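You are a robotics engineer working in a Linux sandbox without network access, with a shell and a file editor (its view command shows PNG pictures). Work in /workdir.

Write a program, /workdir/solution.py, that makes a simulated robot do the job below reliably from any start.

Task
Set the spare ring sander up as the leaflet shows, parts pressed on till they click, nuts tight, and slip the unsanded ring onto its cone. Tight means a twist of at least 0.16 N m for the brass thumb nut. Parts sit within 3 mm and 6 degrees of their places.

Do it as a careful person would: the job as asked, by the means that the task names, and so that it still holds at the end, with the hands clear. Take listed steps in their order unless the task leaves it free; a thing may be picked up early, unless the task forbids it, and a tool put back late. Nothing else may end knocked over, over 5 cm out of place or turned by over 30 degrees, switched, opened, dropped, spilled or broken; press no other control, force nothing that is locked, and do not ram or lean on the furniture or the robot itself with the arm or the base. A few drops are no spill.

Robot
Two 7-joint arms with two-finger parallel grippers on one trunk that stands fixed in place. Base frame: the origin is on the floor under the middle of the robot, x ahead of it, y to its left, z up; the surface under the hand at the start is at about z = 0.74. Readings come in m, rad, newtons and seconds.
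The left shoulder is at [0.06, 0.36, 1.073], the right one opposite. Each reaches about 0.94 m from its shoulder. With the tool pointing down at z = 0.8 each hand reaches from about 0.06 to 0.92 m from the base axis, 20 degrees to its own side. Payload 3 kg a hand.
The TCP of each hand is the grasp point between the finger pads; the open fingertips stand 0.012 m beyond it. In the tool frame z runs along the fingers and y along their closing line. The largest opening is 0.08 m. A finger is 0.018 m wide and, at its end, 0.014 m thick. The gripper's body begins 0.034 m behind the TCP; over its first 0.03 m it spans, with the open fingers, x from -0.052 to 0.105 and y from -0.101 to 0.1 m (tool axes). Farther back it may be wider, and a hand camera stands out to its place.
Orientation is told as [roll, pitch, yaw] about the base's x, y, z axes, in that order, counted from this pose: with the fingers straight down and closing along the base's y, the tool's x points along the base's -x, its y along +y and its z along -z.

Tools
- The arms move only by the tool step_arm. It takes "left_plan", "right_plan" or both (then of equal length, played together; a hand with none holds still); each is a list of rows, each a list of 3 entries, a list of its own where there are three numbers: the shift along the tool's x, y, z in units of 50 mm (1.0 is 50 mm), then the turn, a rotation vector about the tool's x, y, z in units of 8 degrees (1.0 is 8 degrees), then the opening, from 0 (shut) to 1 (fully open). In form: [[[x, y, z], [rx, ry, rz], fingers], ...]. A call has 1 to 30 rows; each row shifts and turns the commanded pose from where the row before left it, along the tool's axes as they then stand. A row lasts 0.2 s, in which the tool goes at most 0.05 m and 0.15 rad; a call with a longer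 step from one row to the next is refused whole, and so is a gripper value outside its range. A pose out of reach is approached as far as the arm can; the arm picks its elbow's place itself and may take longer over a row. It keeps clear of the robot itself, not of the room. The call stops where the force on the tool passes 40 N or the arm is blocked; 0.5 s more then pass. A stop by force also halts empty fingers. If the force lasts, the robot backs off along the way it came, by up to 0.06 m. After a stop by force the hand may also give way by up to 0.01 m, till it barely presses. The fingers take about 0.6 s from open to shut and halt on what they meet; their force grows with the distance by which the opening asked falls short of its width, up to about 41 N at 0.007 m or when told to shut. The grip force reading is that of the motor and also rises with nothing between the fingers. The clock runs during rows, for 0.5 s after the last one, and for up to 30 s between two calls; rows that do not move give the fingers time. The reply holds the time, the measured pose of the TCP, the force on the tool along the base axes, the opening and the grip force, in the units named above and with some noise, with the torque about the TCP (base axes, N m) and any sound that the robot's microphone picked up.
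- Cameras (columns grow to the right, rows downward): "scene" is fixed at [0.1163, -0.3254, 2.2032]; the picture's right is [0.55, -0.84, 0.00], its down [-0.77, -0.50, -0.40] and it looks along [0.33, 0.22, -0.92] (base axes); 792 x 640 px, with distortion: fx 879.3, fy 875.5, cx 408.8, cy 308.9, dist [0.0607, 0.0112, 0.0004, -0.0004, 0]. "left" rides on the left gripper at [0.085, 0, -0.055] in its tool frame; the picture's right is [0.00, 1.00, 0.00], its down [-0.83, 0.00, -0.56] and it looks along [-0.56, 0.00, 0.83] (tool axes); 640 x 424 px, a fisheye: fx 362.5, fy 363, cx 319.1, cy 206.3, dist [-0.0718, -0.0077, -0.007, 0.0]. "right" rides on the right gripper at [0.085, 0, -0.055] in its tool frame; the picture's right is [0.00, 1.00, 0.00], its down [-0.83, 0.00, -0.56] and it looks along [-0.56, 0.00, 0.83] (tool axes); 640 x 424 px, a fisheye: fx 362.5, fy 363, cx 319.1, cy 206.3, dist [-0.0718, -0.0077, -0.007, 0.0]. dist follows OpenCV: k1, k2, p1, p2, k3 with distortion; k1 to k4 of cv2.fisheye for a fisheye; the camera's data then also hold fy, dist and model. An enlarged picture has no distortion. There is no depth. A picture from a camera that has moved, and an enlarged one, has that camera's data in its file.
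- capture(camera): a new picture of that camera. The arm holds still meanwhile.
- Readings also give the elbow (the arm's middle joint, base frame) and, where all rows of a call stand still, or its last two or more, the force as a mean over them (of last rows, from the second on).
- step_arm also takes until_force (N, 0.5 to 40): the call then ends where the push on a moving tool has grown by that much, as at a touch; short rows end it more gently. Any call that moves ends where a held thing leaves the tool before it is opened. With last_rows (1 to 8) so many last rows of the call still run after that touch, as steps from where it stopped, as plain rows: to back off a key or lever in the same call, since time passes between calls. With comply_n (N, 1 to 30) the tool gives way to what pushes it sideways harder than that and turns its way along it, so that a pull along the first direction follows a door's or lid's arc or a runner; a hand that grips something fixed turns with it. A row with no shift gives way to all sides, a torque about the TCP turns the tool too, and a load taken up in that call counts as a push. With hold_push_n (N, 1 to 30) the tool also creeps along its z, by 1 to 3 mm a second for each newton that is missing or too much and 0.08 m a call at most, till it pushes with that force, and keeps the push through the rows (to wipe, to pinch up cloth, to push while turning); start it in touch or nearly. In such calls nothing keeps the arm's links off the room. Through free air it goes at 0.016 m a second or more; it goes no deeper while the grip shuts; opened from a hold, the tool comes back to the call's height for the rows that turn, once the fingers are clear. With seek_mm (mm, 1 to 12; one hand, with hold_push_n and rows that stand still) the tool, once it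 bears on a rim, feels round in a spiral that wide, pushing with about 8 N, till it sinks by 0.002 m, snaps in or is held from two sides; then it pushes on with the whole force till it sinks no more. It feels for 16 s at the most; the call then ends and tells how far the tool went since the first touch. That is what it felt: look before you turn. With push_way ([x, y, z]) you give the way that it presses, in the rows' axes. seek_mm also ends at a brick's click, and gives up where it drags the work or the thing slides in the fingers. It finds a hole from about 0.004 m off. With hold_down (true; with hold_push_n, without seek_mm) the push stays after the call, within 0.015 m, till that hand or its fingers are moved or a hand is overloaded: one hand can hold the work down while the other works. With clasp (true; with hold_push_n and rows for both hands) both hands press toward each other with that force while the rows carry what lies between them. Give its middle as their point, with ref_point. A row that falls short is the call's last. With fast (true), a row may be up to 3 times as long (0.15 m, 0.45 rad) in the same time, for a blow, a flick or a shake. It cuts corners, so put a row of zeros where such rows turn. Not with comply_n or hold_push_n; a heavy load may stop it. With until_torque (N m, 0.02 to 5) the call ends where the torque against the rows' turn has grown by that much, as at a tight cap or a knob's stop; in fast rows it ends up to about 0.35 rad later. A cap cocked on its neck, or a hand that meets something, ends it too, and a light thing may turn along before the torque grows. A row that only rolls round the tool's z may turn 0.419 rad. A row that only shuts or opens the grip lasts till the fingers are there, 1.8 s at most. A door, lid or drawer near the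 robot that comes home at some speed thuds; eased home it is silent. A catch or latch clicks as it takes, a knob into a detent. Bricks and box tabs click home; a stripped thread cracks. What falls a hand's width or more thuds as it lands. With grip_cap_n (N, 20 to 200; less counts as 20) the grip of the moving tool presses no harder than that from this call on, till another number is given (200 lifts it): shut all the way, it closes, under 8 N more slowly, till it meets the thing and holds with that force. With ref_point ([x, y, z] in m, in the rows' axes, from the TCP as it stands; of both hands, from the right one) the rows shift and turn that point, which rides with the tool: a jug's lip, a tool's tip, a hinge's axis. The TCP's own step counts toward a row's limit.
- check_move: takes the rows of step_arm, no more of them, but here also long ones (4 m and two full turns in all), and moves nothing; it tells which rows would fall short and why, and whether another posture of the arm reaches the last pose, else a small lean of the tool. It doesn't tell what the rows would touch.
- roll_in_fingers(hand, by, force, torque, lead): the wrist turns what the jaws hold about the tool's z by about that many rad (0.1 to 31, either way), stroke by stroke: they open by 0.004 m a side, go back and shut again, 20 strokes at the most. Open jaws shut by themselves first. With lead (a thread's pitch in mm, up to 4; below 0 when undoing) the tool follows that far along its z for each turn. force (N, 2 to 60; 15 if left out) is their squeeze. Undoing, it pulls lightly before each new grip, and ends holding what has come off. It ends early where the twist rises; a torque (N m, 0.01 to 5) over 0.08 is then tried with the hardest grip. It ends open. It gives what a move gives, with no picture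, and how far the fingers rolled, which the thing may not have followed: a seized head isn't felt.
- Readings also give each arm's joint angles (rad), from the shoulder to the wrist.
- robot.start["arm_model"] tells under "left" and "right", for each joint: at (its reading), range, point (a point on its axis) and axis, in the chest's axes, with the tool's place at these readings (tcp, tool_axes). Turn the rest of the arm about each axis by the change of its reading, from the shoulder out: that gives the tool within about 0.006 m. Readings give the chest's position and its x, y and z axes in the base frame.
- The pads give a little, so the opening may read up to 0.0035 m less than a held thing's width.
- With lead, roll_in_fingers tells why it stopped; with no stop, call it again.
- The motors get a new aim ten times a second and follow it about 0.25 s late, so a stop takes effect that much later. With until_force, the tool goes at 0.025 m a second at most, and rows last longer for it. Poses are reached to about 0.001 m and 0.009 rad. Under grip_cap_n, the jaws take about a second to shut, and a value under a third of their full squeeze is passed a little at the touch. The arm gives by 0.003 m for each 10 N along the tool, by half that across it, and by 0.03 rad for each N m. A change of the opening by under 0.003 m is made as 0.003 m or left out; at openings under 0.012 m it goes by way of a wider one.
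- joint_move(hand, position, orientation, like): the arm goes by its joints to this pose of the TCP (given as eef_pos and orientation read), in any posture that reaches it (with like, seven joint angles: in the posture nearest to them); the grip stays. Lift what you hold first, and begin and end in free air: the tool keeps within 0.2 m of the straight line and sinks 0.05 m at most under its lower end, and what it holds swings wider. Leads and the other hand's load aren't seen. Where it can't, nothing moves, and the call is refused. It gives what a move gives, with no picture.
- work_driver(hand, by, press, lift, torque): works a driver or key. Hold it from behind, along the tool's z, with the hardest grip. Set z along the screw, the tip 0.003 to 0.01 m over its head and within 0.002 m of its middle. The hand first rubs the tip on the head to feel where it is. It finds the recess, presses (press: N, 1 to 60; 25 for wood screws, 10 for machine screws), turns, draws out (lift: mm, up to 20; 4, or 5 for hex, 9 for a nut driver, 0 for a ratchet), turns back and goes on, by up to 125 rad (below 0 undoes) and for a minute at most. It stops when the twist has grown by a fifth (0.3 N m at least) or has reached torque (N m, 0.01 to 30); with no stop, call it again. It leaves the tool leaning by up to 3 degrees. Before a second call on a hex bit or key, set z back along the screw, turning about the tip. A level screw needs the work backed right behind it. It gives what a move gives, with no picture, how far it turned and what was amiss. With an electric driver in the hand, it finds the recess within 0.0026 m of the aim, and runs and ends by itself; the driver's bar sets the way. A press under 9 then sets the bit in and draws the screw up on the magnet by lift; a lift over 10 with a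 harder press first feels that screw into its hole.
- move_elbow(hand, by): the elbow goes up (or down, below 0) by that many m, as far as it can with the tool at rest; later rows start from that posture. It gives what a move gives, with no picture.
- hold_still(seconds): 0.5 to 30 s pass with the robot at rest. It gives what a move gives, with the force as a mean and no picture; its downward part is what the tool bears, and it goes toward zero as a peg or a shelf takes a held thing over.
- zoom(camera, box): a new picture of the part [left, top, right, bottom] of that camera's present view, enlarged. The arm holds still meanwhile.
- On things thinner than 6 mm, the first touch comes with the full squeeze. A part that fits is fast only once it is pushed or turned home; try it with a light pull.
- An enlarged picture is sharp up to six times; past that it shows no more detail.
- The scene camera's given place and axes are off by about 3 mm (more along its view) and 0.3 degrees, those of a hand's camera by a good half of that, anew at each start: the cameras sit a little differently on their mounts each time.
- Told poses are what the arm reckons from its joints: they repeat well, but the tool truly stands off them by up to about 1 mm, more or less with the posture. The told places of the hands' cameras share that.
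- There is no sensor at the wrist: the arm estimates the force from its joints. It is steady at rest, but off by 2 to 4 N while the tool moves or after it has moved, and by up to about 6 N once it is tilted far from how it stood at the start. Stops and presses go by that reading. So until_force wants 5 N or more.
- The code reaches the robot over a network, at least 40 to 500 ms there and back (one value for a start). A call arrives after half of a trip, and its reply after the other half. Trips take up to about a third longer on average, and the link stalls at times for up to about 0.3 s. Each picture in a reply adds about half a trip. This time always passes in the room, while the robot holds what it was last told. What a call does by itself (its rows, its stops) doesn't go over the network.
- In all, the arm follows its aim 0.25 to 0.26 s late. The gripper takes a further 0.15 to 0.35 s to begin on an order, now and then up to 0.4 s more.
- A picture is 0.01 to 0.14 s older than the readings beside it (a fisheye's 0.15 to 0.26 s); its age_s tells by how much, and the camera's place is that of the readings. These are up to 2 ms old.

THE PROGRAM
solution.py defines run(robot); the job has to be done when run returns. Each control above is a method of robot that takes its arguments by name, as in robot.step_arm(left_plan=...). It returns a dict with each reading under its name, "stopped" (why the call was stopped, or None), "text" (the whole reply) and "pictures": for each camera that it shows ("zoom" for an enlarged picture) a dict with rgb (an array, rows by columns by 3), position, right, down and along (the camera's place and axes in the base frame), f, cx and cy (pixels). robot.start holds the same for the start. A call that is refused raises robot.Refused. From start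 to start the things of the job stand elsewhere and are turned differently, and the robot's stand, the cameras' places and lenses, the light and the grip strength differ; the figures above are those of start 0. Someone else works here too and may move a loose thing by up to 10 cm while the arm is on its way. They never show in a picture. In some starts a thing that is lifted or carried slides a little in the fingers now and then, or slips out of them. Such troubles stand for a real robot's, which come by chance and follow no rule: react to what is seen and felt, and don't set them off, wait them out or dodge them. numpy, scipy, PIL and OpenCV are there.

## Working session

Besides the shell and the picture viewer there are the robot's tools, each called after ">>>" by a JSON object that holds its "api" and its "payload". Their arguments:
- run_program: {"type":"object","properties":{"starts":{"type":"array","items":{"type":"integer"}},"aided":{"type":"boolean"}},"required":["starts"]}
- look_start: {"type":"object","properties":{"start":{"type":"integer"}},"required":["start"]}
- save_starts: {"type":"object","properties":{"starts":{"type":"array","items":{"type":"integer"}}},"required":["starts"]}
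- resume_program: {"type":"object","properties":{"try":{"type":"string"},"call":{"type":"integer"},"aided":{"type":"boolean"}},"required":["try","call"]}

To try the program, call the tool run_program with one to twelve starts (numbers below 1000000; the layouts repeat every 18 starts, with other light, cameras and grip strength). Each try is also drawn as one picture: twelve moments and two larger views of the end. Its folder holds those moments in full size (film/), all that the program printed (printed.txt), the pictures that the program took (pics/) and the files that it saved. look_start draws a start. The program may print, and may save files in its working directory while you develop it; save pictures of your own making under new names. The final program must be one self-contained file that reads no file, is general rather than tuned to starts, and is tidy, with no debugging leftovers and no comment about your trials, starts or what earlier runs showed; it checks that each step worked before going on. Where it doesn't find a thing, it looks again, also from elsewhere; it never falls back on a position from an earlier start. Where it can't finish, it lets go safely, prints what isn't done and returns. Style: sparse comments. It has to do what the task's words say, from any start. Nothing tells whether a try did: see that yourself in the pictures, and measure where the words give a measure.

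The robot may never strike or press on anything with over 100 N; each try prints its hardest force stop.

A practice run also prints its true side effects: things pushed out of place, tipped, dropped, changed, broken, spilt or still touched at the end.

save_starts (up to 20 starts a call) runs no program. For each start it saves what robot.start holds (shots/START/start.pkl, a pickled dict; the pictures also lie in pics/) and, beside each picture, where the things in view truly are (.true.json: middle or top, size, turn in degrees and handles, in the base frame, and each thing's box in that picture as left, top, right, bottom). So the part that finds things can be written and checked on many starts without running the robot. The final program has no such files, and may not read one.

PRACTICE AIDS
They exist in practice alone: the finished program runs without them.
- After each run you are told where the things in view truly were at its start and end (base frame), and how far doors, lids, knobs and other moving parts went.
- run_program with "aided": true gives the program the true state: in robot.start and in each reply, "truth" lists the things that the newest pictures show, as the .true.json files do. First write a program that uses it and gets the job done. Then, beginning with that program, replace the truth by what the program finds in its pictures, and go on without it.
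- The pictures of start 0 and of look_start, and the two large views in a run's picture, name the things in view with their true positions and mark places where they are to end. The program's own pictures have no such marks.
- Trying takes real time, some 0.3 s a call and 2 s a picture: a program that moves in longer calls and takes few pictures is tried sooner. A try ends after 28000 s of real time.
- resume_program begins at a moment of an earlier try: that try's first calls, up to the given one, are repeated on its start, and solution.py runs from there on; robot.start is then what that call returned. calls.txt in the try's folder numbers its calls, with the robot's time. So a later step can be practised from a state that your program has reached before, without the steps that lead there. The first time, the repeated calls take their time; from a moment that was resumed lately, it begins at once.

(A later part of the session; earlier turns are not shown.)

```bash
cd /workdir; cat src/d_arm.py; cat src/z_dev.py
```

```text
# ---------------------------------------------------------------- arms

UPPER_ARM, FOREARM, FOREARM_SLANT = 0.3266, 0.3928, 12.1 * DEG
FULL_GAP = 0.08
SHOULDER = np.array([0.06, 0.36, 1.073])


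class Trouble(Exception):
    """A step has not worked."""


class NoWay(Trouble):
    """The hand cannot be brought to a place."""


def posture(side, hands):
    """Wrist and elbow with the elbow up, and the least room (rad, or 2 cm of reach) left to a limit of the arm."""
    way, shoulder = hands[..., :3, 2], SHOULDER * (1, side, 1)
    wrist = flange = hands[..., :3, 3] - 0.207 * way
    for _ in range(5):
        span = length(wrist - shoulder, axis=-1, keepdims=True)
        ahead = (wrist - shoulder) / span
        up = unit(Z - ahead * ahead[..., 2:])
        bend = np.arccos(np.clip((span ** 2 + FOREARM ** 2 - UPPER_ARM ** 2) / (2 * span * FOREARM), -1, 1))
        fore = ahead * np.cos(bend + FOREARM_SLANT) - up * np.sin(bend + FOREARM_SLANT)
        out = unit(fore - way * (fore * way).sum(-1, keepdims=True))
        before, wrist = wrist, flange - 0.088 * out
    elbow = wrist - FOREARM * (ahead * np.cos(bend) - up * np.sin(bend))
    twist = np.arccos(np.clip((unit(np.cross(way, fore)) * np.cross(ahead, up)).sum(-1), -1, 1))
    pitch = np.arccos(np.clip((fore * way).sum(-1), -1, 1))
    back = -hands[..., :3, 0]
    roll = side * np.arctan2((np.cross(back, out) * way).sum(-1), (back * out).sum(-1))
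    roll = (roll + 0.785 + np.pi) % (2 * np.pi) - np.pi
    stretch = (UPPER_ARM + FOREARM - length(wrist - shoulder, axis=-1)) / 0.02
    folded = 2.5 * (pitch - 0.17) - length(wrist - before, axis=-1) / 0.03
    return wrist, elbow, np.min([stretch, 2.0 - twist, folded, 3.0 - pitch, 2.8 - np.abs(roll)], axis=0)


def leaning(yaw, tilt):
    return turn(Z * yaw) @ DOWN @ turn(Y * tilt)


def glide(start, end, long_way=False, stride=0.04):
    """Poses from one to the other on a straight line, the lean and the yaw changing evenly."""
    leans = [swing(-Z, frame[:3, 2]) for frame in (start, end)]
    yaws = [turn_of(turn(-lean) @ frame[:3, :3] @ DOWN)[2] for lean, frame in zip(leans, (start, end))]
    spin = (yaws[1] - yaws[0] + np.pi) % (2 * np.pi) - np.pi
    spin -= long_way * np.sign(spin) * 2 * np.pi
    shift = end[:3, 3] - start[:3, 3]
    count = int(max(length(shift) / stride, np.hypot(spin, length(leans[1] - leans[0])) / 0.12)) + 1
    share = np.arange(1, count + 1)[:, None] / count
    axes = turn(leans[0] + share * (leans[1] - leans[0])) @ turn(Z * (yaws[0] + share * spin)) @ DOWN
    return pose(start[:3, 3] + share * shift, axes)


def apart(one, other):
    """Distance and angle between two frames."""
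    return length(one[:3, 3] - other[:3, 3]), length(turn_of(one[:3, :3].T @ other[:3, :3]))


class Arm:
    def __init__(self, robot, name):
        self.robot, self.name, self.side = robot, name, 1 if name == 'left' else -1
        self.shoulder, self.lens = SHOULDER * (1, self.side, 1), Picture(robot.start['pictures'][name])
        self.eye, self.gap, self.clicks = CAMERA, FULL_GAP, 0
        self.load, self.grip, self.width = None, None, 0
        self.read(robot.start)
        self.aim = self.pose

    def listen(self, reply):
        sounds = ' '.join(line for line in reply['text'].splitlines() if 'heard' in line)
        self.clicks += sounds.count('snap') - sounds.count('pop')

    def read(self, reply):
        axes = Rotation.from_euler('xyz', reply[self.name + '_orientation']).as_matrix() @ DOWN
        self.pose = pose(reply[self.name + '_eef_pos'], axes)
        self.opening, self.force = reply[self.name + '_opening'], np.array(reply[self.name + '_ft_force'])
        self.listen(reply)
        trace(self, reply)  #DEV
        if self.load and (self.opening < 0.4 * self.width or 'left the tool' in (reply['stopped'] or '')):
            self.load.hint, self.load, self.aim = self.pose[:3, 3], None, self.pose
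            raise Trouble('it slipped out of the fingers')
        return reply['stopped']

    def follow(self, poses, pace=0.048, rest=0, **options):
        """Moves through the poses at `pace` a row; gives the reason if it was stopped.

        Rows count from the commanded pose, `aim`, and are taken to 0.1 mm."""
        rows, aims = [], [self.aim]
        for there in [*poses, *[None] * rest]:
            there = aims[-1] if there is None else there
            shift, angle = apart(aims[-1], there)
            for left in range(int(max(shift / pace, angle / 0.147)) + 1, 0, -1):
                step = inverse(aims[-1]) @ there
                step = np.r_[np.round(step[:3, 3] / left, 4), np.round(turn_of(step) / left, 3)]
                rows.append([(step[:3] / 0.05).tolist(), (step[3:] / (8 * DEG)).tolist(), self.gap / FULL_GAP])
                aims.append(aims[-1] @ nudge(step))
        for first in range(0, len(rows), 30):
            stopped = self.read(self.robot.step_arm(**{self.name + '_plan': rows[first:first + 30]}, **options))
            if stopped:
                self.aim = self.pose
                return stopped
        self.aim = aims[-1]
        if not options and apart(aims[0], self.aim)[0] > 0.02:
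            off = inverse(self.aim) @ self.pose
            astray = length(off[:3, 3]) > 1.6 * MM or length(turn_of(off)) > 1.2 * DEG
            log('off', (self.pose - self.aim)[:3, 3] / MM, length(turn_of(off)) / DEG, to='log.txt' if astray else 'calls.log')  #DEV
            self.aim = self.aim @ nudge(np.r_[off[:3, 3], turn_of(off)] * (1 if astray else 0.3))
        return None

    def move(self, poses, pace=0.048, **options):
        stopped = self.follow(poses, pace, **options)
        if stopped:
            raise Trouble(f'the {self.name} arm was stopped: {stopped}')

    def set_gap(self, gap, **options):
        self.gap = min(gap, FULL_GAP)
        self.follow([], rest=1, **options)

    def approach(self, goal, force, pace=1.5 * MM):
        """Goes toward `goal`, giving way sideways, until it is resisted with `force` or something clicks;
        gives the distance left."""
        way, clicks, left = unit((goal - self.aim)[:3, 3]), self.clicks, np.inf
        for _ in range(6):
            stopped = self.follow([goal], pace, rest=2, until_force=force)
            before, left = left, (goal - self.pose)[:3, 3] @ way
            log('approach left', left / MM, 'side', ((self.pose - goal)[:3, 3] + way * left) / MM, 'of', force, 'F', self.force, bool(stopped))  #DEV
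            if stopped and 'as much as was asked' in stopped:
                self.aim = shifted(goal, -way * left)
            if not stopped or self.clicks > clicks or before - left < MM:
                break
            goal = pose(self.pose[:3, 3] + way * left, goal[:3, :3])
        return left

    def push(self, way, force, travel, aside=0 * Z):
        """Pushes along `way`, harder by steps up to `force`, until something clicks or gives by `travel`.

        The arm yields least toward its shoulder, so the aim is steered to keep the push straight; the tool is
        led onto the line that runs `aside` from where it begins."""
        clicks, idle, start = self.clicks, self.force, self.pose[:3, 3]
        out = unit(start - self.shoulder)
        give = (0.55 * np.eye(3) - 0.33 * np.outer(out, out)) * MM
        for wanted in (*range(7, force - 1, 4), force, force, force):
            off = start + aside - self.pose[:3, 3]
            step = give @ (wanted * way + self.force - idle) * 0.85 + (off - way * (off @ way)) * 0.6
            stopped = self.follow([shifted(self.aim, step)], 1.2 * MM, rest=3)
            log('push', wanted, 'F', self.force - idle, 'went', (self.pose[:3, 3] - start) / MM, 'aim', (self.aim - self.pose)[:3, 3] / MM)  #DEV
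            if stopped or self.clicks > clicks or (self.pose[:3, 3] - start) @ way > travel:
                break
        self.follow([pose(self.pose[:3, 3], self.aim[:3, :3])], 4 * MM, rest=2)

    def feel(self, way):
        """Feels round for the opening while pushing along `way`."""
        self.follow([], rest=3, hold_push_n=10, seek_mm=3, push_way=(way @ self.pose[:3, :3]).tolist())
        self.aim = self.pose

    def solids(self, hand, gap):
        """What hides things from the hand's own camera, the load last."""
        solids = [(HAND[1:2], hand), *((FINGER, hand @ frame) for frame in finger_frames(gap))]
        return solids + [(self.load.kind.shapes, hand @ inverse(self.grip))] if self.load else solids

    def picture(self, reply, key):
        picture = Picture(reply['pictures'][key])
        picture.hand = picture.told @ inverse(CAMERA)
        picture.frame = picture.hand @ self.eye
        picture.hiders = self.solids(picture.hand, self.opening)
        self.listen(reply)
        trace_picture(self, reply, picture)  #DEV
        return picture

    def capture(self):
        return self.picture(self.robot.capture(camera=self.name), self.name)

    def zoom(self, points, margin=6 * MM):
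        """An enlarged picture of these points."""
        points = apply(inverse(self.pose @ self.eye), points)
        size = np.array(self.lens.rgb.shape[1::-1])
        pixels = np.clip(self.lens.project(points), 0, size)
        low, high = pixels.min(0), pixels.max(0)
        half = np.clip((high - low).max() / 2 + margin * self.lens.focal[0] / length(points.mean(0)), 40, 205)
        middle = np.clip((low + high) / 2, half, size - half).astype(int)
        box = np.r_[middle - int(half), middle + int(half)].tolist()
        return self.picture(self.robot.zoom(camera=self.name, box=box), 'zoom')

    def calibrate(self):
        """Finds how the camera sits on the hand, from the edges of the finger pads."""
        sights = []
        for gap in (0.024, FULL_GAP):
            self.set_gap(gap)
            self.follow([], rest=1)
            lines = pad_lines(self.opening)
            points = apply(self.pose, np.vstack(lines[0].chains))
            for group in (points,) if gap < FULL_GAP else np.split(points.reshape(-1, 2, 2, 3), 2, axis=1):
                picture = self.zoom(group.reshape(-1, 3))
                picture.hiders = []
                sights.append(Sight(picture, lines, lambda six: (np.eye(4), CAMERA @ nudge(six)), step=0.7 * MM))
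        six, share = max((fit(sights, [1.8 * MM, 1.8 * MM, 3 * MM] + [0.2 * DEG] * 3) for _ in range(4)),
                         key=lambda each: each[1])
        log('eye', self.name, np.round(six * 1000, 1), round(share, 2))  #DEV
        if share > 0.7:
            self.eye = CAMERA @ nudge(six)


import os, time, traceback  #DEV
KEEP_ON, SKIP, T0, STATE = True, (), time.time(), dict(t=0, truth=[], pic=0)  #DEV
NAMES = dict(zip((CAPACITOR, COVER, NUT, FLANGE, DRUM, FELT, COLLAR, PAN, TAPER, CONE, CLAMP, RING), ('black capacitor', 'capacitor cover', 'brass thumb nut', 'steel flange', 'emery drum', 'hard felt wheel', 'black locking collar', 'blue dust pan', 'steel taper', 'sandpaper cone', 'brass clamp ring', 'unsanded ring')))  #DEV
def text(x):  #DEV
    if isinstance(x, (list, tuple, np.ndarray)): return '[' + ' '.join(text(e) for e in x) + ']'  #DEV
    return (f'{x:.2f}' if abs(x) < 10 else f'{x:.1f}') if isinstance(x, (float, np.floating)) else str(x)  #DEV
def log(*words, to='log.txt'):  #DEV
    if STATE['t']: open(to, 'a').write(f"{STATE['t']:.0f} " + ' '.join(text(w) for w in words) + '\n')  #DEV
def describe(h):  #DEV
    lean = swing(-Z, h[:3, 2]); yaw = turn_of(turn(-lean) @ h[:3, :3] @ DOWN)[2]; t = h[:3, :3].T @ lean  #DEV
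    return f'{yaw/DEG:.0f}/{t[1]/DEG:.0f}' + (f'/{t[0]/DEG:.0f}' if abs(t[0]) > .02 else '')  #DEV
def trace(arm, reply):  #DEV
    STATE['t'], STATE['truth'] = reply['time_s'], reply.get('truth', STATE['truth'])  #DEV
    STATE['pic'] += STATE['t'] > 0  #DEV
    extra = [l for l in reply['text'].splitlines() if not l.startswith(('left_', 'right_', 'chest', 'time_s', 'stops so far', 'truth')) and 'until_force' not in l]  #DEV
    log(STATE['pic'], arm.name[0], arm.pose[:3, 3] / MM, describe(arm.pose), 'F', arm.force, 'op', arm.opening / MM, 'q', reply[arm.name + '_joint angles'], 'room', posture(arm.side, arm.pose)[2], 'elbow', (posture(arm.side, arm.pose)[1] - reply[arm.name + '_elbow']) / MM, 'W', round(time.time() - T0), extra, to='calls.log')  #DEV
    if any('heard' in l for l in extra): log('HEARD', [l for l in extra if 'heard' in l])  #DEV
    if reply.get('stopped') and 'as much as was asked' not in reply['stopped']: log('STOPPED', reply['stopped'][:150])  #DEV
def trace_picture(arm, reply, picture):  #DEV
    STATE['truth'] = reply.get('truth', []); STATE['pic'] += 1; picture.number = STATE['pic']  #DEV
    log(STATE['pic'], 'picture', to='calls.log')  #DEV
def audit(pictures, shapes, frame, six, share, sigma):  #DEV
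    if not STATE['t']: return  #DEV
    kind = next((k for k in NAMES if k.shapes is shapes), None)  #DEV
    name = kind.name if kind else next(k for k, v in globals().items() if v is shapes)  #DEV
    true = [np.array(t['centre']) - frame[:3, 3] for t in STATE['truth'] if kind and t['name'] == NAMES[kind]]  #DEV
    numbers = [p.number for p in pictures]  #DEV
    log('fit', name, numbers, 'share', share, 'moved', six[:3] / MM, six[3:] / DEG, *(('true-est', min(true, key=length) / MM) if true else ('at', frame[:3, 3] / MM, turn_of(frame)[2] / DEG)))  #DEV
    import json; open('fits.jsonl', 'a').write(json.dumps(dict(name=name, pics=numbers, share=share, sigma=list(map(float, sigma)), frame=frame.tolist(), cams=[p.frame.tolist() for p in pictures], hiders=[[f.tolist() for _, f in p.hiders] for p in pictures], true=(min(true, key=length) + frame[:3, 3]).tolist() if true else None)) + '\n')  #DEV
def hopeless(part, trouble):  #DEV
    part.troubles = getattr(part, 'troubles', 0) + 1  #DEV
    return KEEP_ON and ('no grip' in str(trouble) or 'not found' in str(trouble) or part.troubles >= 3)  #DEV
def skipped(part):  #DEV
    return part.kind.name in SKIP  #DEV
def dump(job):  #DEV
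    import pickle; b = job.bench  #DEV
    pickle.dump(dict(motor=b.motor, leaflets=b.leaflets, frames=[p.frame for p in b.parts], goal=STATE.get('goal'), arms=[dict(name=a.name, side=a.side, aim=a.aim, pose=a.pose, gap=a.gap, opening=a.opening, load=a.load and b.parts.index(a.load), grip=a.grip, width=a.width) for a in job.arms]), open(f"state{STATE['t']:.0f}.pkl", 'wb'))  #DEV
def hand_solids(hand, gap): return [(HAND[1:2], hand), *((FINGER, hand @ frame) for frame in finger_frames(gap))]  #DEV
```

```bash
cd /workdir; cat src/e_plan.py
```

```text
# ---------------------------------------------------------------- planning

class Part:
    def __init__(self, seat):
        self.seat, self.kind = seat, seat.kind
        self.frame = self.hint = self.site = None
        self.share, self.presses = 0.6, 0
        self.placed = self.fast = self.done = False

    def points(self):
        return apply(self.frame, self.kind.points)


class Bench:
    """What stands where, and the ways through it."""

    def __init__(self):
        self.motor, self.leaflets = pose((0, 0, 0.74)), None
        self.parts = [Part(seat) for seat in SEATS]

    @property
    def level(self):
        return self.motor[2, 3]

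    def place_motor(self, frame):
        self.motor, self.leaflets = frame, self.leaflets or []
        for part in self.parts:
            if part.seat.pocket is not None:
                part.frame = frame @ part.seat.pocket

    def open_ground(self, frame):
        """Whether a part can lie there, and is not a print on the leaflet or a thing of the other job."""
        return all(distance(shapes, at, frame[None, :3, 3])[0] > 0
                   for shapes, at in [(KEEP_OFF, self.motor), *((LEAFLET, each) for each in self.leaflets)])

    def solids(self, but=None, fixed=(*MOTOR, *RACK, *KEEP_OFF)):
        if self.leaflets is None:
            return []
        parts = [(part.kind.shapes, part.frame) for part in self.parts if part.frame is not None and part is not but]
        return [(fixed, self.motor), *((LEAFLET, frame) for frame in self.leaflets), *parts]

    def room(self, points, radii, solids, within=0.02):
        nearest = np.minimum(points[..., 2] - self.level, within)
        for shapes, frame in solids:
            nearest = np.minimum(nearest, distance(shapes, frame, points, within))
        return (nearest - radii).min(-1)

    def clearance(self, arm, hands, gap, solids, every=1):
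        """The room that hand and arm keep at each pose, beyond what they need."""
        wrist, elbow, _ = posture(arm.side, hands)
        links = np.stack([hands[:, :3, 3] - hands[:, :3, 2] * back for back in (0.2, 0.25)]
                         + [wrist + (elbow - wrist) * share for share in (0, 0.2, 0.4, 0.6)], 1)
        return np.minimum(self.room(apply(hands, hand_points(gap)[::every]), HAND_ROOM[::every], solids),
                          self.room(links, 0.068, solids, 0.085))

    def laden(self, arm, hands, gap):
        """The same, with what the hand holds."""
        solids = self.solids()
        if not arm.load:
            return self.clearance(arm, hands, gap, solids)
        points = apply(hands @ inverse(arm.grip), arm.load.kind.points)
        return np.minimum(self.clearance(arm, hands, arm.opening, solids), self.room(points, 2 * MM, solids))

    def route(self, arm, goal):
        """Poses that take the hand and its load to `goal` by the lowest free way."""
        start, gap = arm.aim, max(arm.gap, arm.opening)
        STATE['goal'] = goal  #DEV

        def above(end, height, draw):
            home = unit((arm.shoulder - end[:3, 3]) * (1, 1, 0))
            return shifted(end, Z * max(0, height - end[2, 3]) + home * draw)

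        def upright(end):
            out = unit((end[:3, 3] - arm.shoulder) * (1, 1, 0))
            axes = turn(swing(end[:3, 2], -Z)) @ end[:3, :3]
            return pose(np.r_[(arm.shoulder + 0.5 * out)[:2], self.level + 0.32], axes)

        ends = np.array([start, goal])
        end_room, end_reach = self.laden(arm, ends, gap), posture(arm.side, ends)[2].min()
        vias = [[]] + [[above(start, height, draws[0]), above(goal, height, draws[1])]
                       for draws in ((0, 0), (0.06, 0), (0, 0.06), (0.1, 0.1), (0.22, 0.22))
                       for height in self.level + np.array([0.08, 0.13, 0.19, 0.26, 0.32, 0.4])]
        exits = [[end, end @ pose(-Z * 0.06), above(end, end[2, 3] + 0.08, 0), above(end, end[2, 3] + 0.04, 0.08)]
                 for end in ends]
        vias += [[out, upright(start), upright(goal), back] for out, back in itertools.product(*exits)]
        for wanted, via in itertools.product((10 * MM, 4 * MM, MM, -3 * MM), vias):
            for long_way in (False, True):
                corners = [start, *via, goal]
                legs = [(*pair, long_way and k == len(via) // 2) for k, pair in enumerate(zip(corners, corners[1:]))]
                hands = np.vstack([glide(*leg, stride=0.015) for leg in legs])
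                if posture(arm.side, hands)[2].min() < min(0, end_reach - 0.05):
                    continue
                away = length(hands[:, None, :3, 3] - ends[:, :3, 3], axis=-1)
                needed = np.minimum(wanted, (end_room + 0.15 * away).min(1) - MM)
                if all((self.laden(arm, hands[k::4], gap) >= needed[k::4]).all() for k in (2, 0, 1, 3) if k < len(hands)):
                    moves = [glide(*leg) for leg in legs if sum(apart(*leg[:2])) > 1e-4]
                    if wanted < 4 * MM or len(via) > 2: log('route', wanted / MM, len(via), long_way)  #DEV
                    return [hand for move in moves for hand in (*move, move[-1])] or [goal]
        raise NoWay('there is no free way for the hand')

    def viewpoint(self, arm, points, but=None, axes=None, unlike=None, span=None):
        """The cost and pose of a good view of the points, with the hand in `axes` if given; `unlike` is an eye
        to keep away from."""
        middle = points.mean(0)
        span = span or max(0.14, 2.5 * length(points - middle, axis=1).max())
        points = points[::len(points) // 40 + 1]
        if axes is None:
            aims = [(0.5 * s, 0, 1) for s in (BOTH if arm.load else [0])]
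            axes = [leaning(yaw * DEG, tilt * DEG) for yaw in range(0, 360, 30) for tilt in (-20, 0, 17, 34, 50)]
        else:
            aims, axes = [(u, v, 1) for u in (0, -0.35, 0.35) for v in (0, -0.2, -0.36, 0.2)], [axes]
        options = [(pose(middle - each @ apply(CAMERA, unit(np.array([aim])) * span * far)[0], each),
                    2 * (far - 1) + 0.5 * length(aim[:2])) for each in axes for aim in aims for far in (1, 1.3, 1.7)]
        hands, costs = (np.array(each) for each in zip(*options))
        eyes = (hands @ CAMERA)[:, :3, 3]
        costs += 2 * (1 - unit(eyes - middle)[:, 2]) + 2 * length(hands[:, :3, 3] - arm.pose[:3, 3], axis=1)
        costs += 0.3 * length(turn_of(arm.pose[:3, :3].T @ hands[:, :3, :3]), axis=1)
        if unlike is not None:
            costs += 10 * np.maximum(0, 0.5 - length(swing(unit(eyes - middle), unit(unlike - middle)), axis=1))
        costs[(posture(arm.side, hands)[2] < 0.2) | (hands[:, 2, 3] < self.level + 0.07)] = np.inf
        best = np.inf, None
        for k in np.argsort(costs):
            if costs[k] >= best[0]:
                break
            if self.laden(arm, hands[k:k + 1], FULL_GAP)[0] > 10 * MM:
                hiders = self.solids(but) + arm.solids(hands[k], arm.opening if arm.load else FULL_GAP)
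                cost = costs[k] + 6 * (1 - in_view(points, eyes[k], hiders, 0).mean())
                best = min(best, (cost, hands[k]), key=lambda each: each[0])
        return best

    def stance(self, arms, hands, gap, part, stroke):
        """The first arm and pose from which the hand can come in along `stroke` and touch the part alone."""
        for hand, arm in itertools.product(hands, arms):
            ends = shifted(hand, np.array([0 * stroke, -stroke]))
            if posture(arm.side, ends)[2].min() > 0.3 and self.clearance(arm, ends, gap, self.solids(part)).min() > 0:
                return arm, ends
        raise NoWay('the hand cannot get at it')

    def free_spots(self, part, near):
        """Places on the bench with room round them, those on the way between the points `near` first."""
        grid = np.array([(x, y, 0) for x in np.arange(-0.34, 0.1, 0.03) for y in np.arange(-0.46, 0.47, 0.03)])
        grid = apply(self.motor, grid)
        size = length(part.kind.points, axis=1).max()
        room = np.min([distance(shapes, frame, grid + Z * height, 0.2) for shapes, frame in self.solids(part)
                       for height in (0.005, 0.088)], axis=0) - size
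        costs = sum(length((grid - point)[:, :2], axis=1) for point in near) - 4 * np.minimum(room, 0.09)
        costs += 3 * np.maximum(0, grid[:, 0] - 0.7) + 3 * np.maximum(0, 0.42 - grid[:, 0])
        spots = []
        for k in np.argsort(costs):
            if room[k] > 0.03 and all(length(grid[k] - spot) > 0.1 for spot in spots):
                spots.append(grid[k])
        return spots[:8]


class Choices:
    """What each grip costs an arm with the part at each of `frames`; clashes are looked for only when needed."""

    def __init__(self, bench, arm, part, frames, seated=False, extra=0.0, held=False):
        self.bench, self.arm, self.part, self.frames, self.seated = bench, arm, part, frames, seated
        kind = part.kind
        self.grips, self.widths = (arm.grip[None], np.array([arm.width])) if held else (kind.grips, kind.widths)
        lean = np.arccos(np.clip(-frames[:, 2, :3] @ self.grips[:, :3, 2].T, -1, 1))
        self.costs = np.full(lean.shape, np.inf)
        rows, columns = np.nonzero((lean < 64 * DEG) & np.isfinite(extra))
        hands = frames[rows] @ self.grips[columns]
        low = np.minimum((hands[:, 2] @ HAND_CORNERS.T).min(1) - 5 * MM, (hands[:, 2] @ PAD_CORNERS.T).min(1) - MM)
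        reach = posture(arm.side, hands)[2]
        costs = 1.5 * lean[rows, columns] ** 2 + 3 * np.maximum(0, 0.6 - reach) + (0 if held else kind.costs[columns] / 2)
        self.costs[rows, columns] = np.where((low > bench.level) & (reach > 0.15), costs, np.inf)
        self.costs += extra
        self.best, self.exits = self.costs.min(0), {}

    def confirm(self, grip):
        """Whether the grip's best frame is known to be free; if not, it is looked into."""
        row = self.costs[:, grip].argmin()
        if (row, grip) in self.exits:
            return True
        room, self.exits[row, grip] = self.way_out(self.frames[row], self.grips[grip], self.widths[grip])
        self.costs[row, grip] += max(0, 1 - room / (3 * MM)) ** 2 if room > 0 else np.inf
        self.best[grip] = self.costs[:, grip].min()
        if len(self.exits) == 25:
            self.sift()
        return False

    def sift(self):
        """Strikes out at one go the grips in which a few points of the hand clash already."""
        solids = self.bench.solids(self.part)
        spread = np.sign(hand_points(0.1)[:, 1] - hand_points(0)[:, 1])[:, None] * Y / 2
        for some in (np.s_[::60], np.s_[7::17]):
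            rows, columns = np.nonzero(np.isfinite(self.costs))
            points = hand_points(SPARE)[some] + self.widths[columns, None, None] * spread[some]
            clash = self.bench.room(apply(self.frames[rows] @ self.grips[columns], points), HAND_ROOM[some], solids, 5 * MM) <= 0
            self.costs[rows[clash], columns[clash]] = np.inf
        self.best = self.costs.min(0)

    def way_out(self, frame, grip, width):
        """The room left at the grip and on the best way from it, and the poses of that way."""
        bench, arm, kind, seat = self.bench, self.arm, self.part.kind, self.part.seat
        hand, others = frame @ grip, bench.solids(self.part)
        everything = [*others, (kind.shapes, frame)]
        if bench.room(apply(hand, hand_points(width + SPARE)), HAND_ROOM, everything, 6 * MM) <= 0:
            return 0, None
        entry = np.linspace(0, seat.depth + 14 * MM, 6) if self.seated else np.zeros(1)
        hands = shifted(hand, entry[:, None] * (bench.motor[:3, :3] @ seat.way))
        room = bench.clearance(arm, hands, width, others).min() * (posture(arm.side, hands)[2].min() > 0.1)
        back = -hand[:3, 2]
        for out in (Z, back, unit(back * (1, 1, 0) + 0.2 * Z)) if room > 0 else ():
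            hands = shifted(hand, np.r_[[0 * Z], Z * 0.01 + np.linspace(0, 0.05, 5)[:, None] * out])
            free = min(room, bench.clearance(arm, hands, width + SPARE, everything).min())
            if free > 0 and posture(arm.side, hands)[2].min() > 0 and (
                    self.seated or bench.room(apply(hands[1:] @ inverse(grip), kind.points), MM, others).min() > 0):
                return free, hands[[0, 1, -1]]
        return 0, None

    def forbid(self, frame):
        self.costs[(self.frames[:, :3, :3] * frame[:3, :3]).sum((1, 2)) > 2.8] = np.inf
        self.best = self.costs.min(0)

    def chosen(self, grip):
        row = self.costs[:, grip].argmin()
        return self.frames[row], self.exits[row, grip]


class Move:
    """One carry: the arm, its grip, the way out from the part, the part's next frame and the way out from that."""

    def __init__(self, cost, take, put, grip):
        self.cost, self.arm, self.seated, self.width = cost, put.arm, put.seated, put.widths[grip]
        self.grip, self.source = put.grips[grip], take.chosen(grip)[1]
        self.frame, self.target = put.chosen(grip)


def pair_up(take, put, limit=np.inf):
    """The cheapest carry between two sets of choices, or None."""
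    while True:
        costs = take.best + put.best
        grip = costs.argmin()
        if costs[grip] >= limit:
            return None
        if take.confirm(grip) and put.confirm(grip):
            return Move(costs[grip], take, put, grip)


def best_of(takes, puts, limit=12):
    best = None
    for take, put in zip(takes, puts):
        best = pair_up(take, put, best.cost if best else limit) or best
    return best


def plan(bench, arms, part):
    """The next carry for a part: to its seat if one grip serves both ends, else to a better place on the bench;
    None if the hand cannot get at it."""
    kind = part.kind
    goals = bench.motor @ part.seat.frame @ kind.twins
    extra = np.zeros((len(goals), 1))
    if kind.reverse is not None:
        goals, extra = np.r_[goals, goals @ pose(axes=turn(kind.reverse))], np.r_[extra, extra + 3]
    fits = [Choices(bench, arm, part, goals, True, extra + 0.5 * k) for k, arm in enumerate(arms)]

    def grabs(frame):
        return [Choices(bench, arm, part, kind.lying(frame, bench.level) @ kind.twins) for arm in arms]

    def lay(takes, rest, spots, leads_on):
        for place in spots:
            frames, costs = kind.set_down(rest, place)
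            puts = [Choices(bench, take.arm, part, frames, extra=costs[:, None] + np.where(take.best < np.inf, 0.5 * k, np.inf))
                    for k, take in enumerate(takes)]
            for _ in range(5):
                move = best_of(takes, puts)
                if not move or leads_on(move.frame):
                    break
                for put in puts:
                    put.forbid(move.frame)
                move = None
            if move:
                return move
        return None

    takes = [Choices(bench, arm, part, part.frame @ kind.twins) for arm in arms]
    move = best_of(takes, fits)
    if not move and best_of(takes, takes, 20):
        spots, handiest = bench.free_spots(part, [part.frame[:3, 3], goals[0, :3, 3]]), kind.rests[0]
        move = lay(takes, handiest, spots, lambda frame: best_of(grabs(frame), fits, 3))
        for rest in kind.rests[1:]:
            move = move or lay(takes, rest, spots, lambda frame: lay(grabs(frame), handiest, spots[:3], lambda _: True))
    return move


def rake_shifts(bench, part):
    """Slides over the bench that bring the part into more open ground or nearer, as (gain, shift), best first."""
    middle, tall = part.frame[:3, 3], bench.solids(part, (*CASING, *SHAFT, *STUB, *KEEP_OFF))

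    def ease(places):
        room = np.min([distance(shapes, frame, places + Z * height, 0.1) for shapes, frame in tall for height in (0, 0.06)], 0)
        far = np.min([length(places - SHOULDER * (1, side, 1), axis=-1) for side in BOTH], 0)
        return room - np.maximum(0, far - 0.76)

    angles, spans = np.arange(0, 360, 15)[:, None] * DEG, np.arange(9) * 0.01
    ways = unit(turn(angles * Z) @ part.frame[:3, np.abs(part.frame[2, :3]).argmin()] * (1, 1, 0))
    shifts = ways[:, None] * spans[:, None]
    room = bench.room(part.points() + Z * 3 * MM + shifts[:, :, None], 0, bench.solids(part), 4 * MM)
    gains = ease(middle + shifts) - ease(middle[None]) + 0.1 * spans
    gains *= np.cumprod(room > room[:, :1] - MM, 1) * (1 - 0.6 * (not part.kind.round) * np.sin(2 * angles) ** 4)
    found = [(row[k], each[k]) for row, each in zip(gains, shifts) for k in {row.argmax(), row[:4].argmax()}]
    return sorted((each for each in found if each[0] > 8 * MM), key=lambda each: -each[0])


def rake_stroke(bench, arm, grip, part):
    """The best slide that the taper's tip can give the part: its gain, then the shift and the hand's poses
    above the stroke, at its start and at its end."""
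    tip = np.r_[part.frame[:2, 3], bench.level + np.clip(1.2 * (part.frame[2, 3] - bench.level), 7 * MM, 16 * MM)]
    points = part.points()[part.points()[:, 2] > tip[2] - 3 * MM] - tip
    spine = np.arange(-67.5, 68, 7.5)[:, None] * MM * Z
    radii = np.minimum(8.1 * MM - 0.096 * spine[:, 2], 11.6 * MM)
    limits = np.array([1, 1, np.pi, 0 if part.kind.round else 9 * MM])

    def judge(trials, shift):
        """Scores and strokes of trials: the taper's slant and spin, and its tip's place across the part."""
        way, axes = unit(shift), turn(trials[:, :3] * (1, 1, 0)) @ DOWN @ turn(trials[:, 2:3] * Z)
        ups, overhang = -axes[:, None, :, 2], -axes[:, :, 2] @ way
        back = (points[:, 2] * (overhang[:, None] / ups[..., 2] + 0.1) - points @ way).max(1, keepdims=True) + 6 * MM
        path = (tip + trials[:, 3:] * np.cross(Z, way) - back * way)[:, None] + np.linspace(0, 1, 4)[:, None] * (shift + 5 * MM * way)
        tapers = pose(np.concatenate([path[:, ::3] + 0.05 * ups, path], 1) + 67.5 * MM * ups, axes[:, None])
        strokes = tapers @ grip
        lean, reach = np.arccos(np.clip(-strokes[:, 0, 2, 2], -1, 1)), posture(arm.side, strokes)[2].min(1)
        slant = length(trials[:, :2], axis=1)
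        able = (lean < 66 * DEG) & (reach > 0.2) & (overhang < 0.5) & (slant < 1)
        room = np.full(len(trials), -np.inf)
        room[able] = np.min([bench.room(apply(tapers[able], spine), radii + 2 * MM, bench.solids(part)).min(1),
                             *(bench.clearance(arm, strokes[able, k], 23 * MM, bench.solids(), 3) for k in (2, 5))], 0)
        costs = slant ** 2 + lean ** 2 + 2 * np.maximum(0, overhang) + 3 * np.maximum(0, 0.6 - reach) + 60 * np.abs(trials[:, 3])
        return np.minimum(room, 8 * MM) / (2 * MM) - costs, strokes

    for gain, shift in rake_shifts(bench, part):
        trials = RANDOM.uniform(-1, 1, (2500, 4)) * limits
        for spread in (0.1, 0.05, 0.03, 0):
            scores, strokes = judge(trials, shift)
            best = np.argsort(-scores)[:12]
            trials = np.r_[trials[best], trials[best].repeat(12, 0) + RANDOM.normal(size=(144, 4)) * limits * (1, 1, 0.5, 3) * spread]
            trials[:, 3] = trials[:, 3].clip(-limits[3], limits[3])
        for score, stroke in zip(scores[best], strokes[best]):
            if score > -4 and bench.clearance(arm, stroke, 23 * MM, bench.solids()).min() > 0:
                return gain, (shift, *stroke[[0, 2, -1]])
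    return 0, None


def rake_grip(bench, arms, taper, part):
    """The move that takes the taper as nearly along the fingers as can be, with the arm that rakes best."""
    best = 0, None
    for arm in arms:
        take = Choices(bench, arm, taper, taper.frame @ TAPER.twins, extra=8 * (1 - TAPER.grips[:, 2, 2]) + 60 * (TAPER.grips[:, 2, 3] + 0.06))
        if move := pair_up(take, take):
            best = max(best, (rake_stroke(bench, arm, move.grip, part)[0], move), key=lambda each: each[0])
    return best[1]
```

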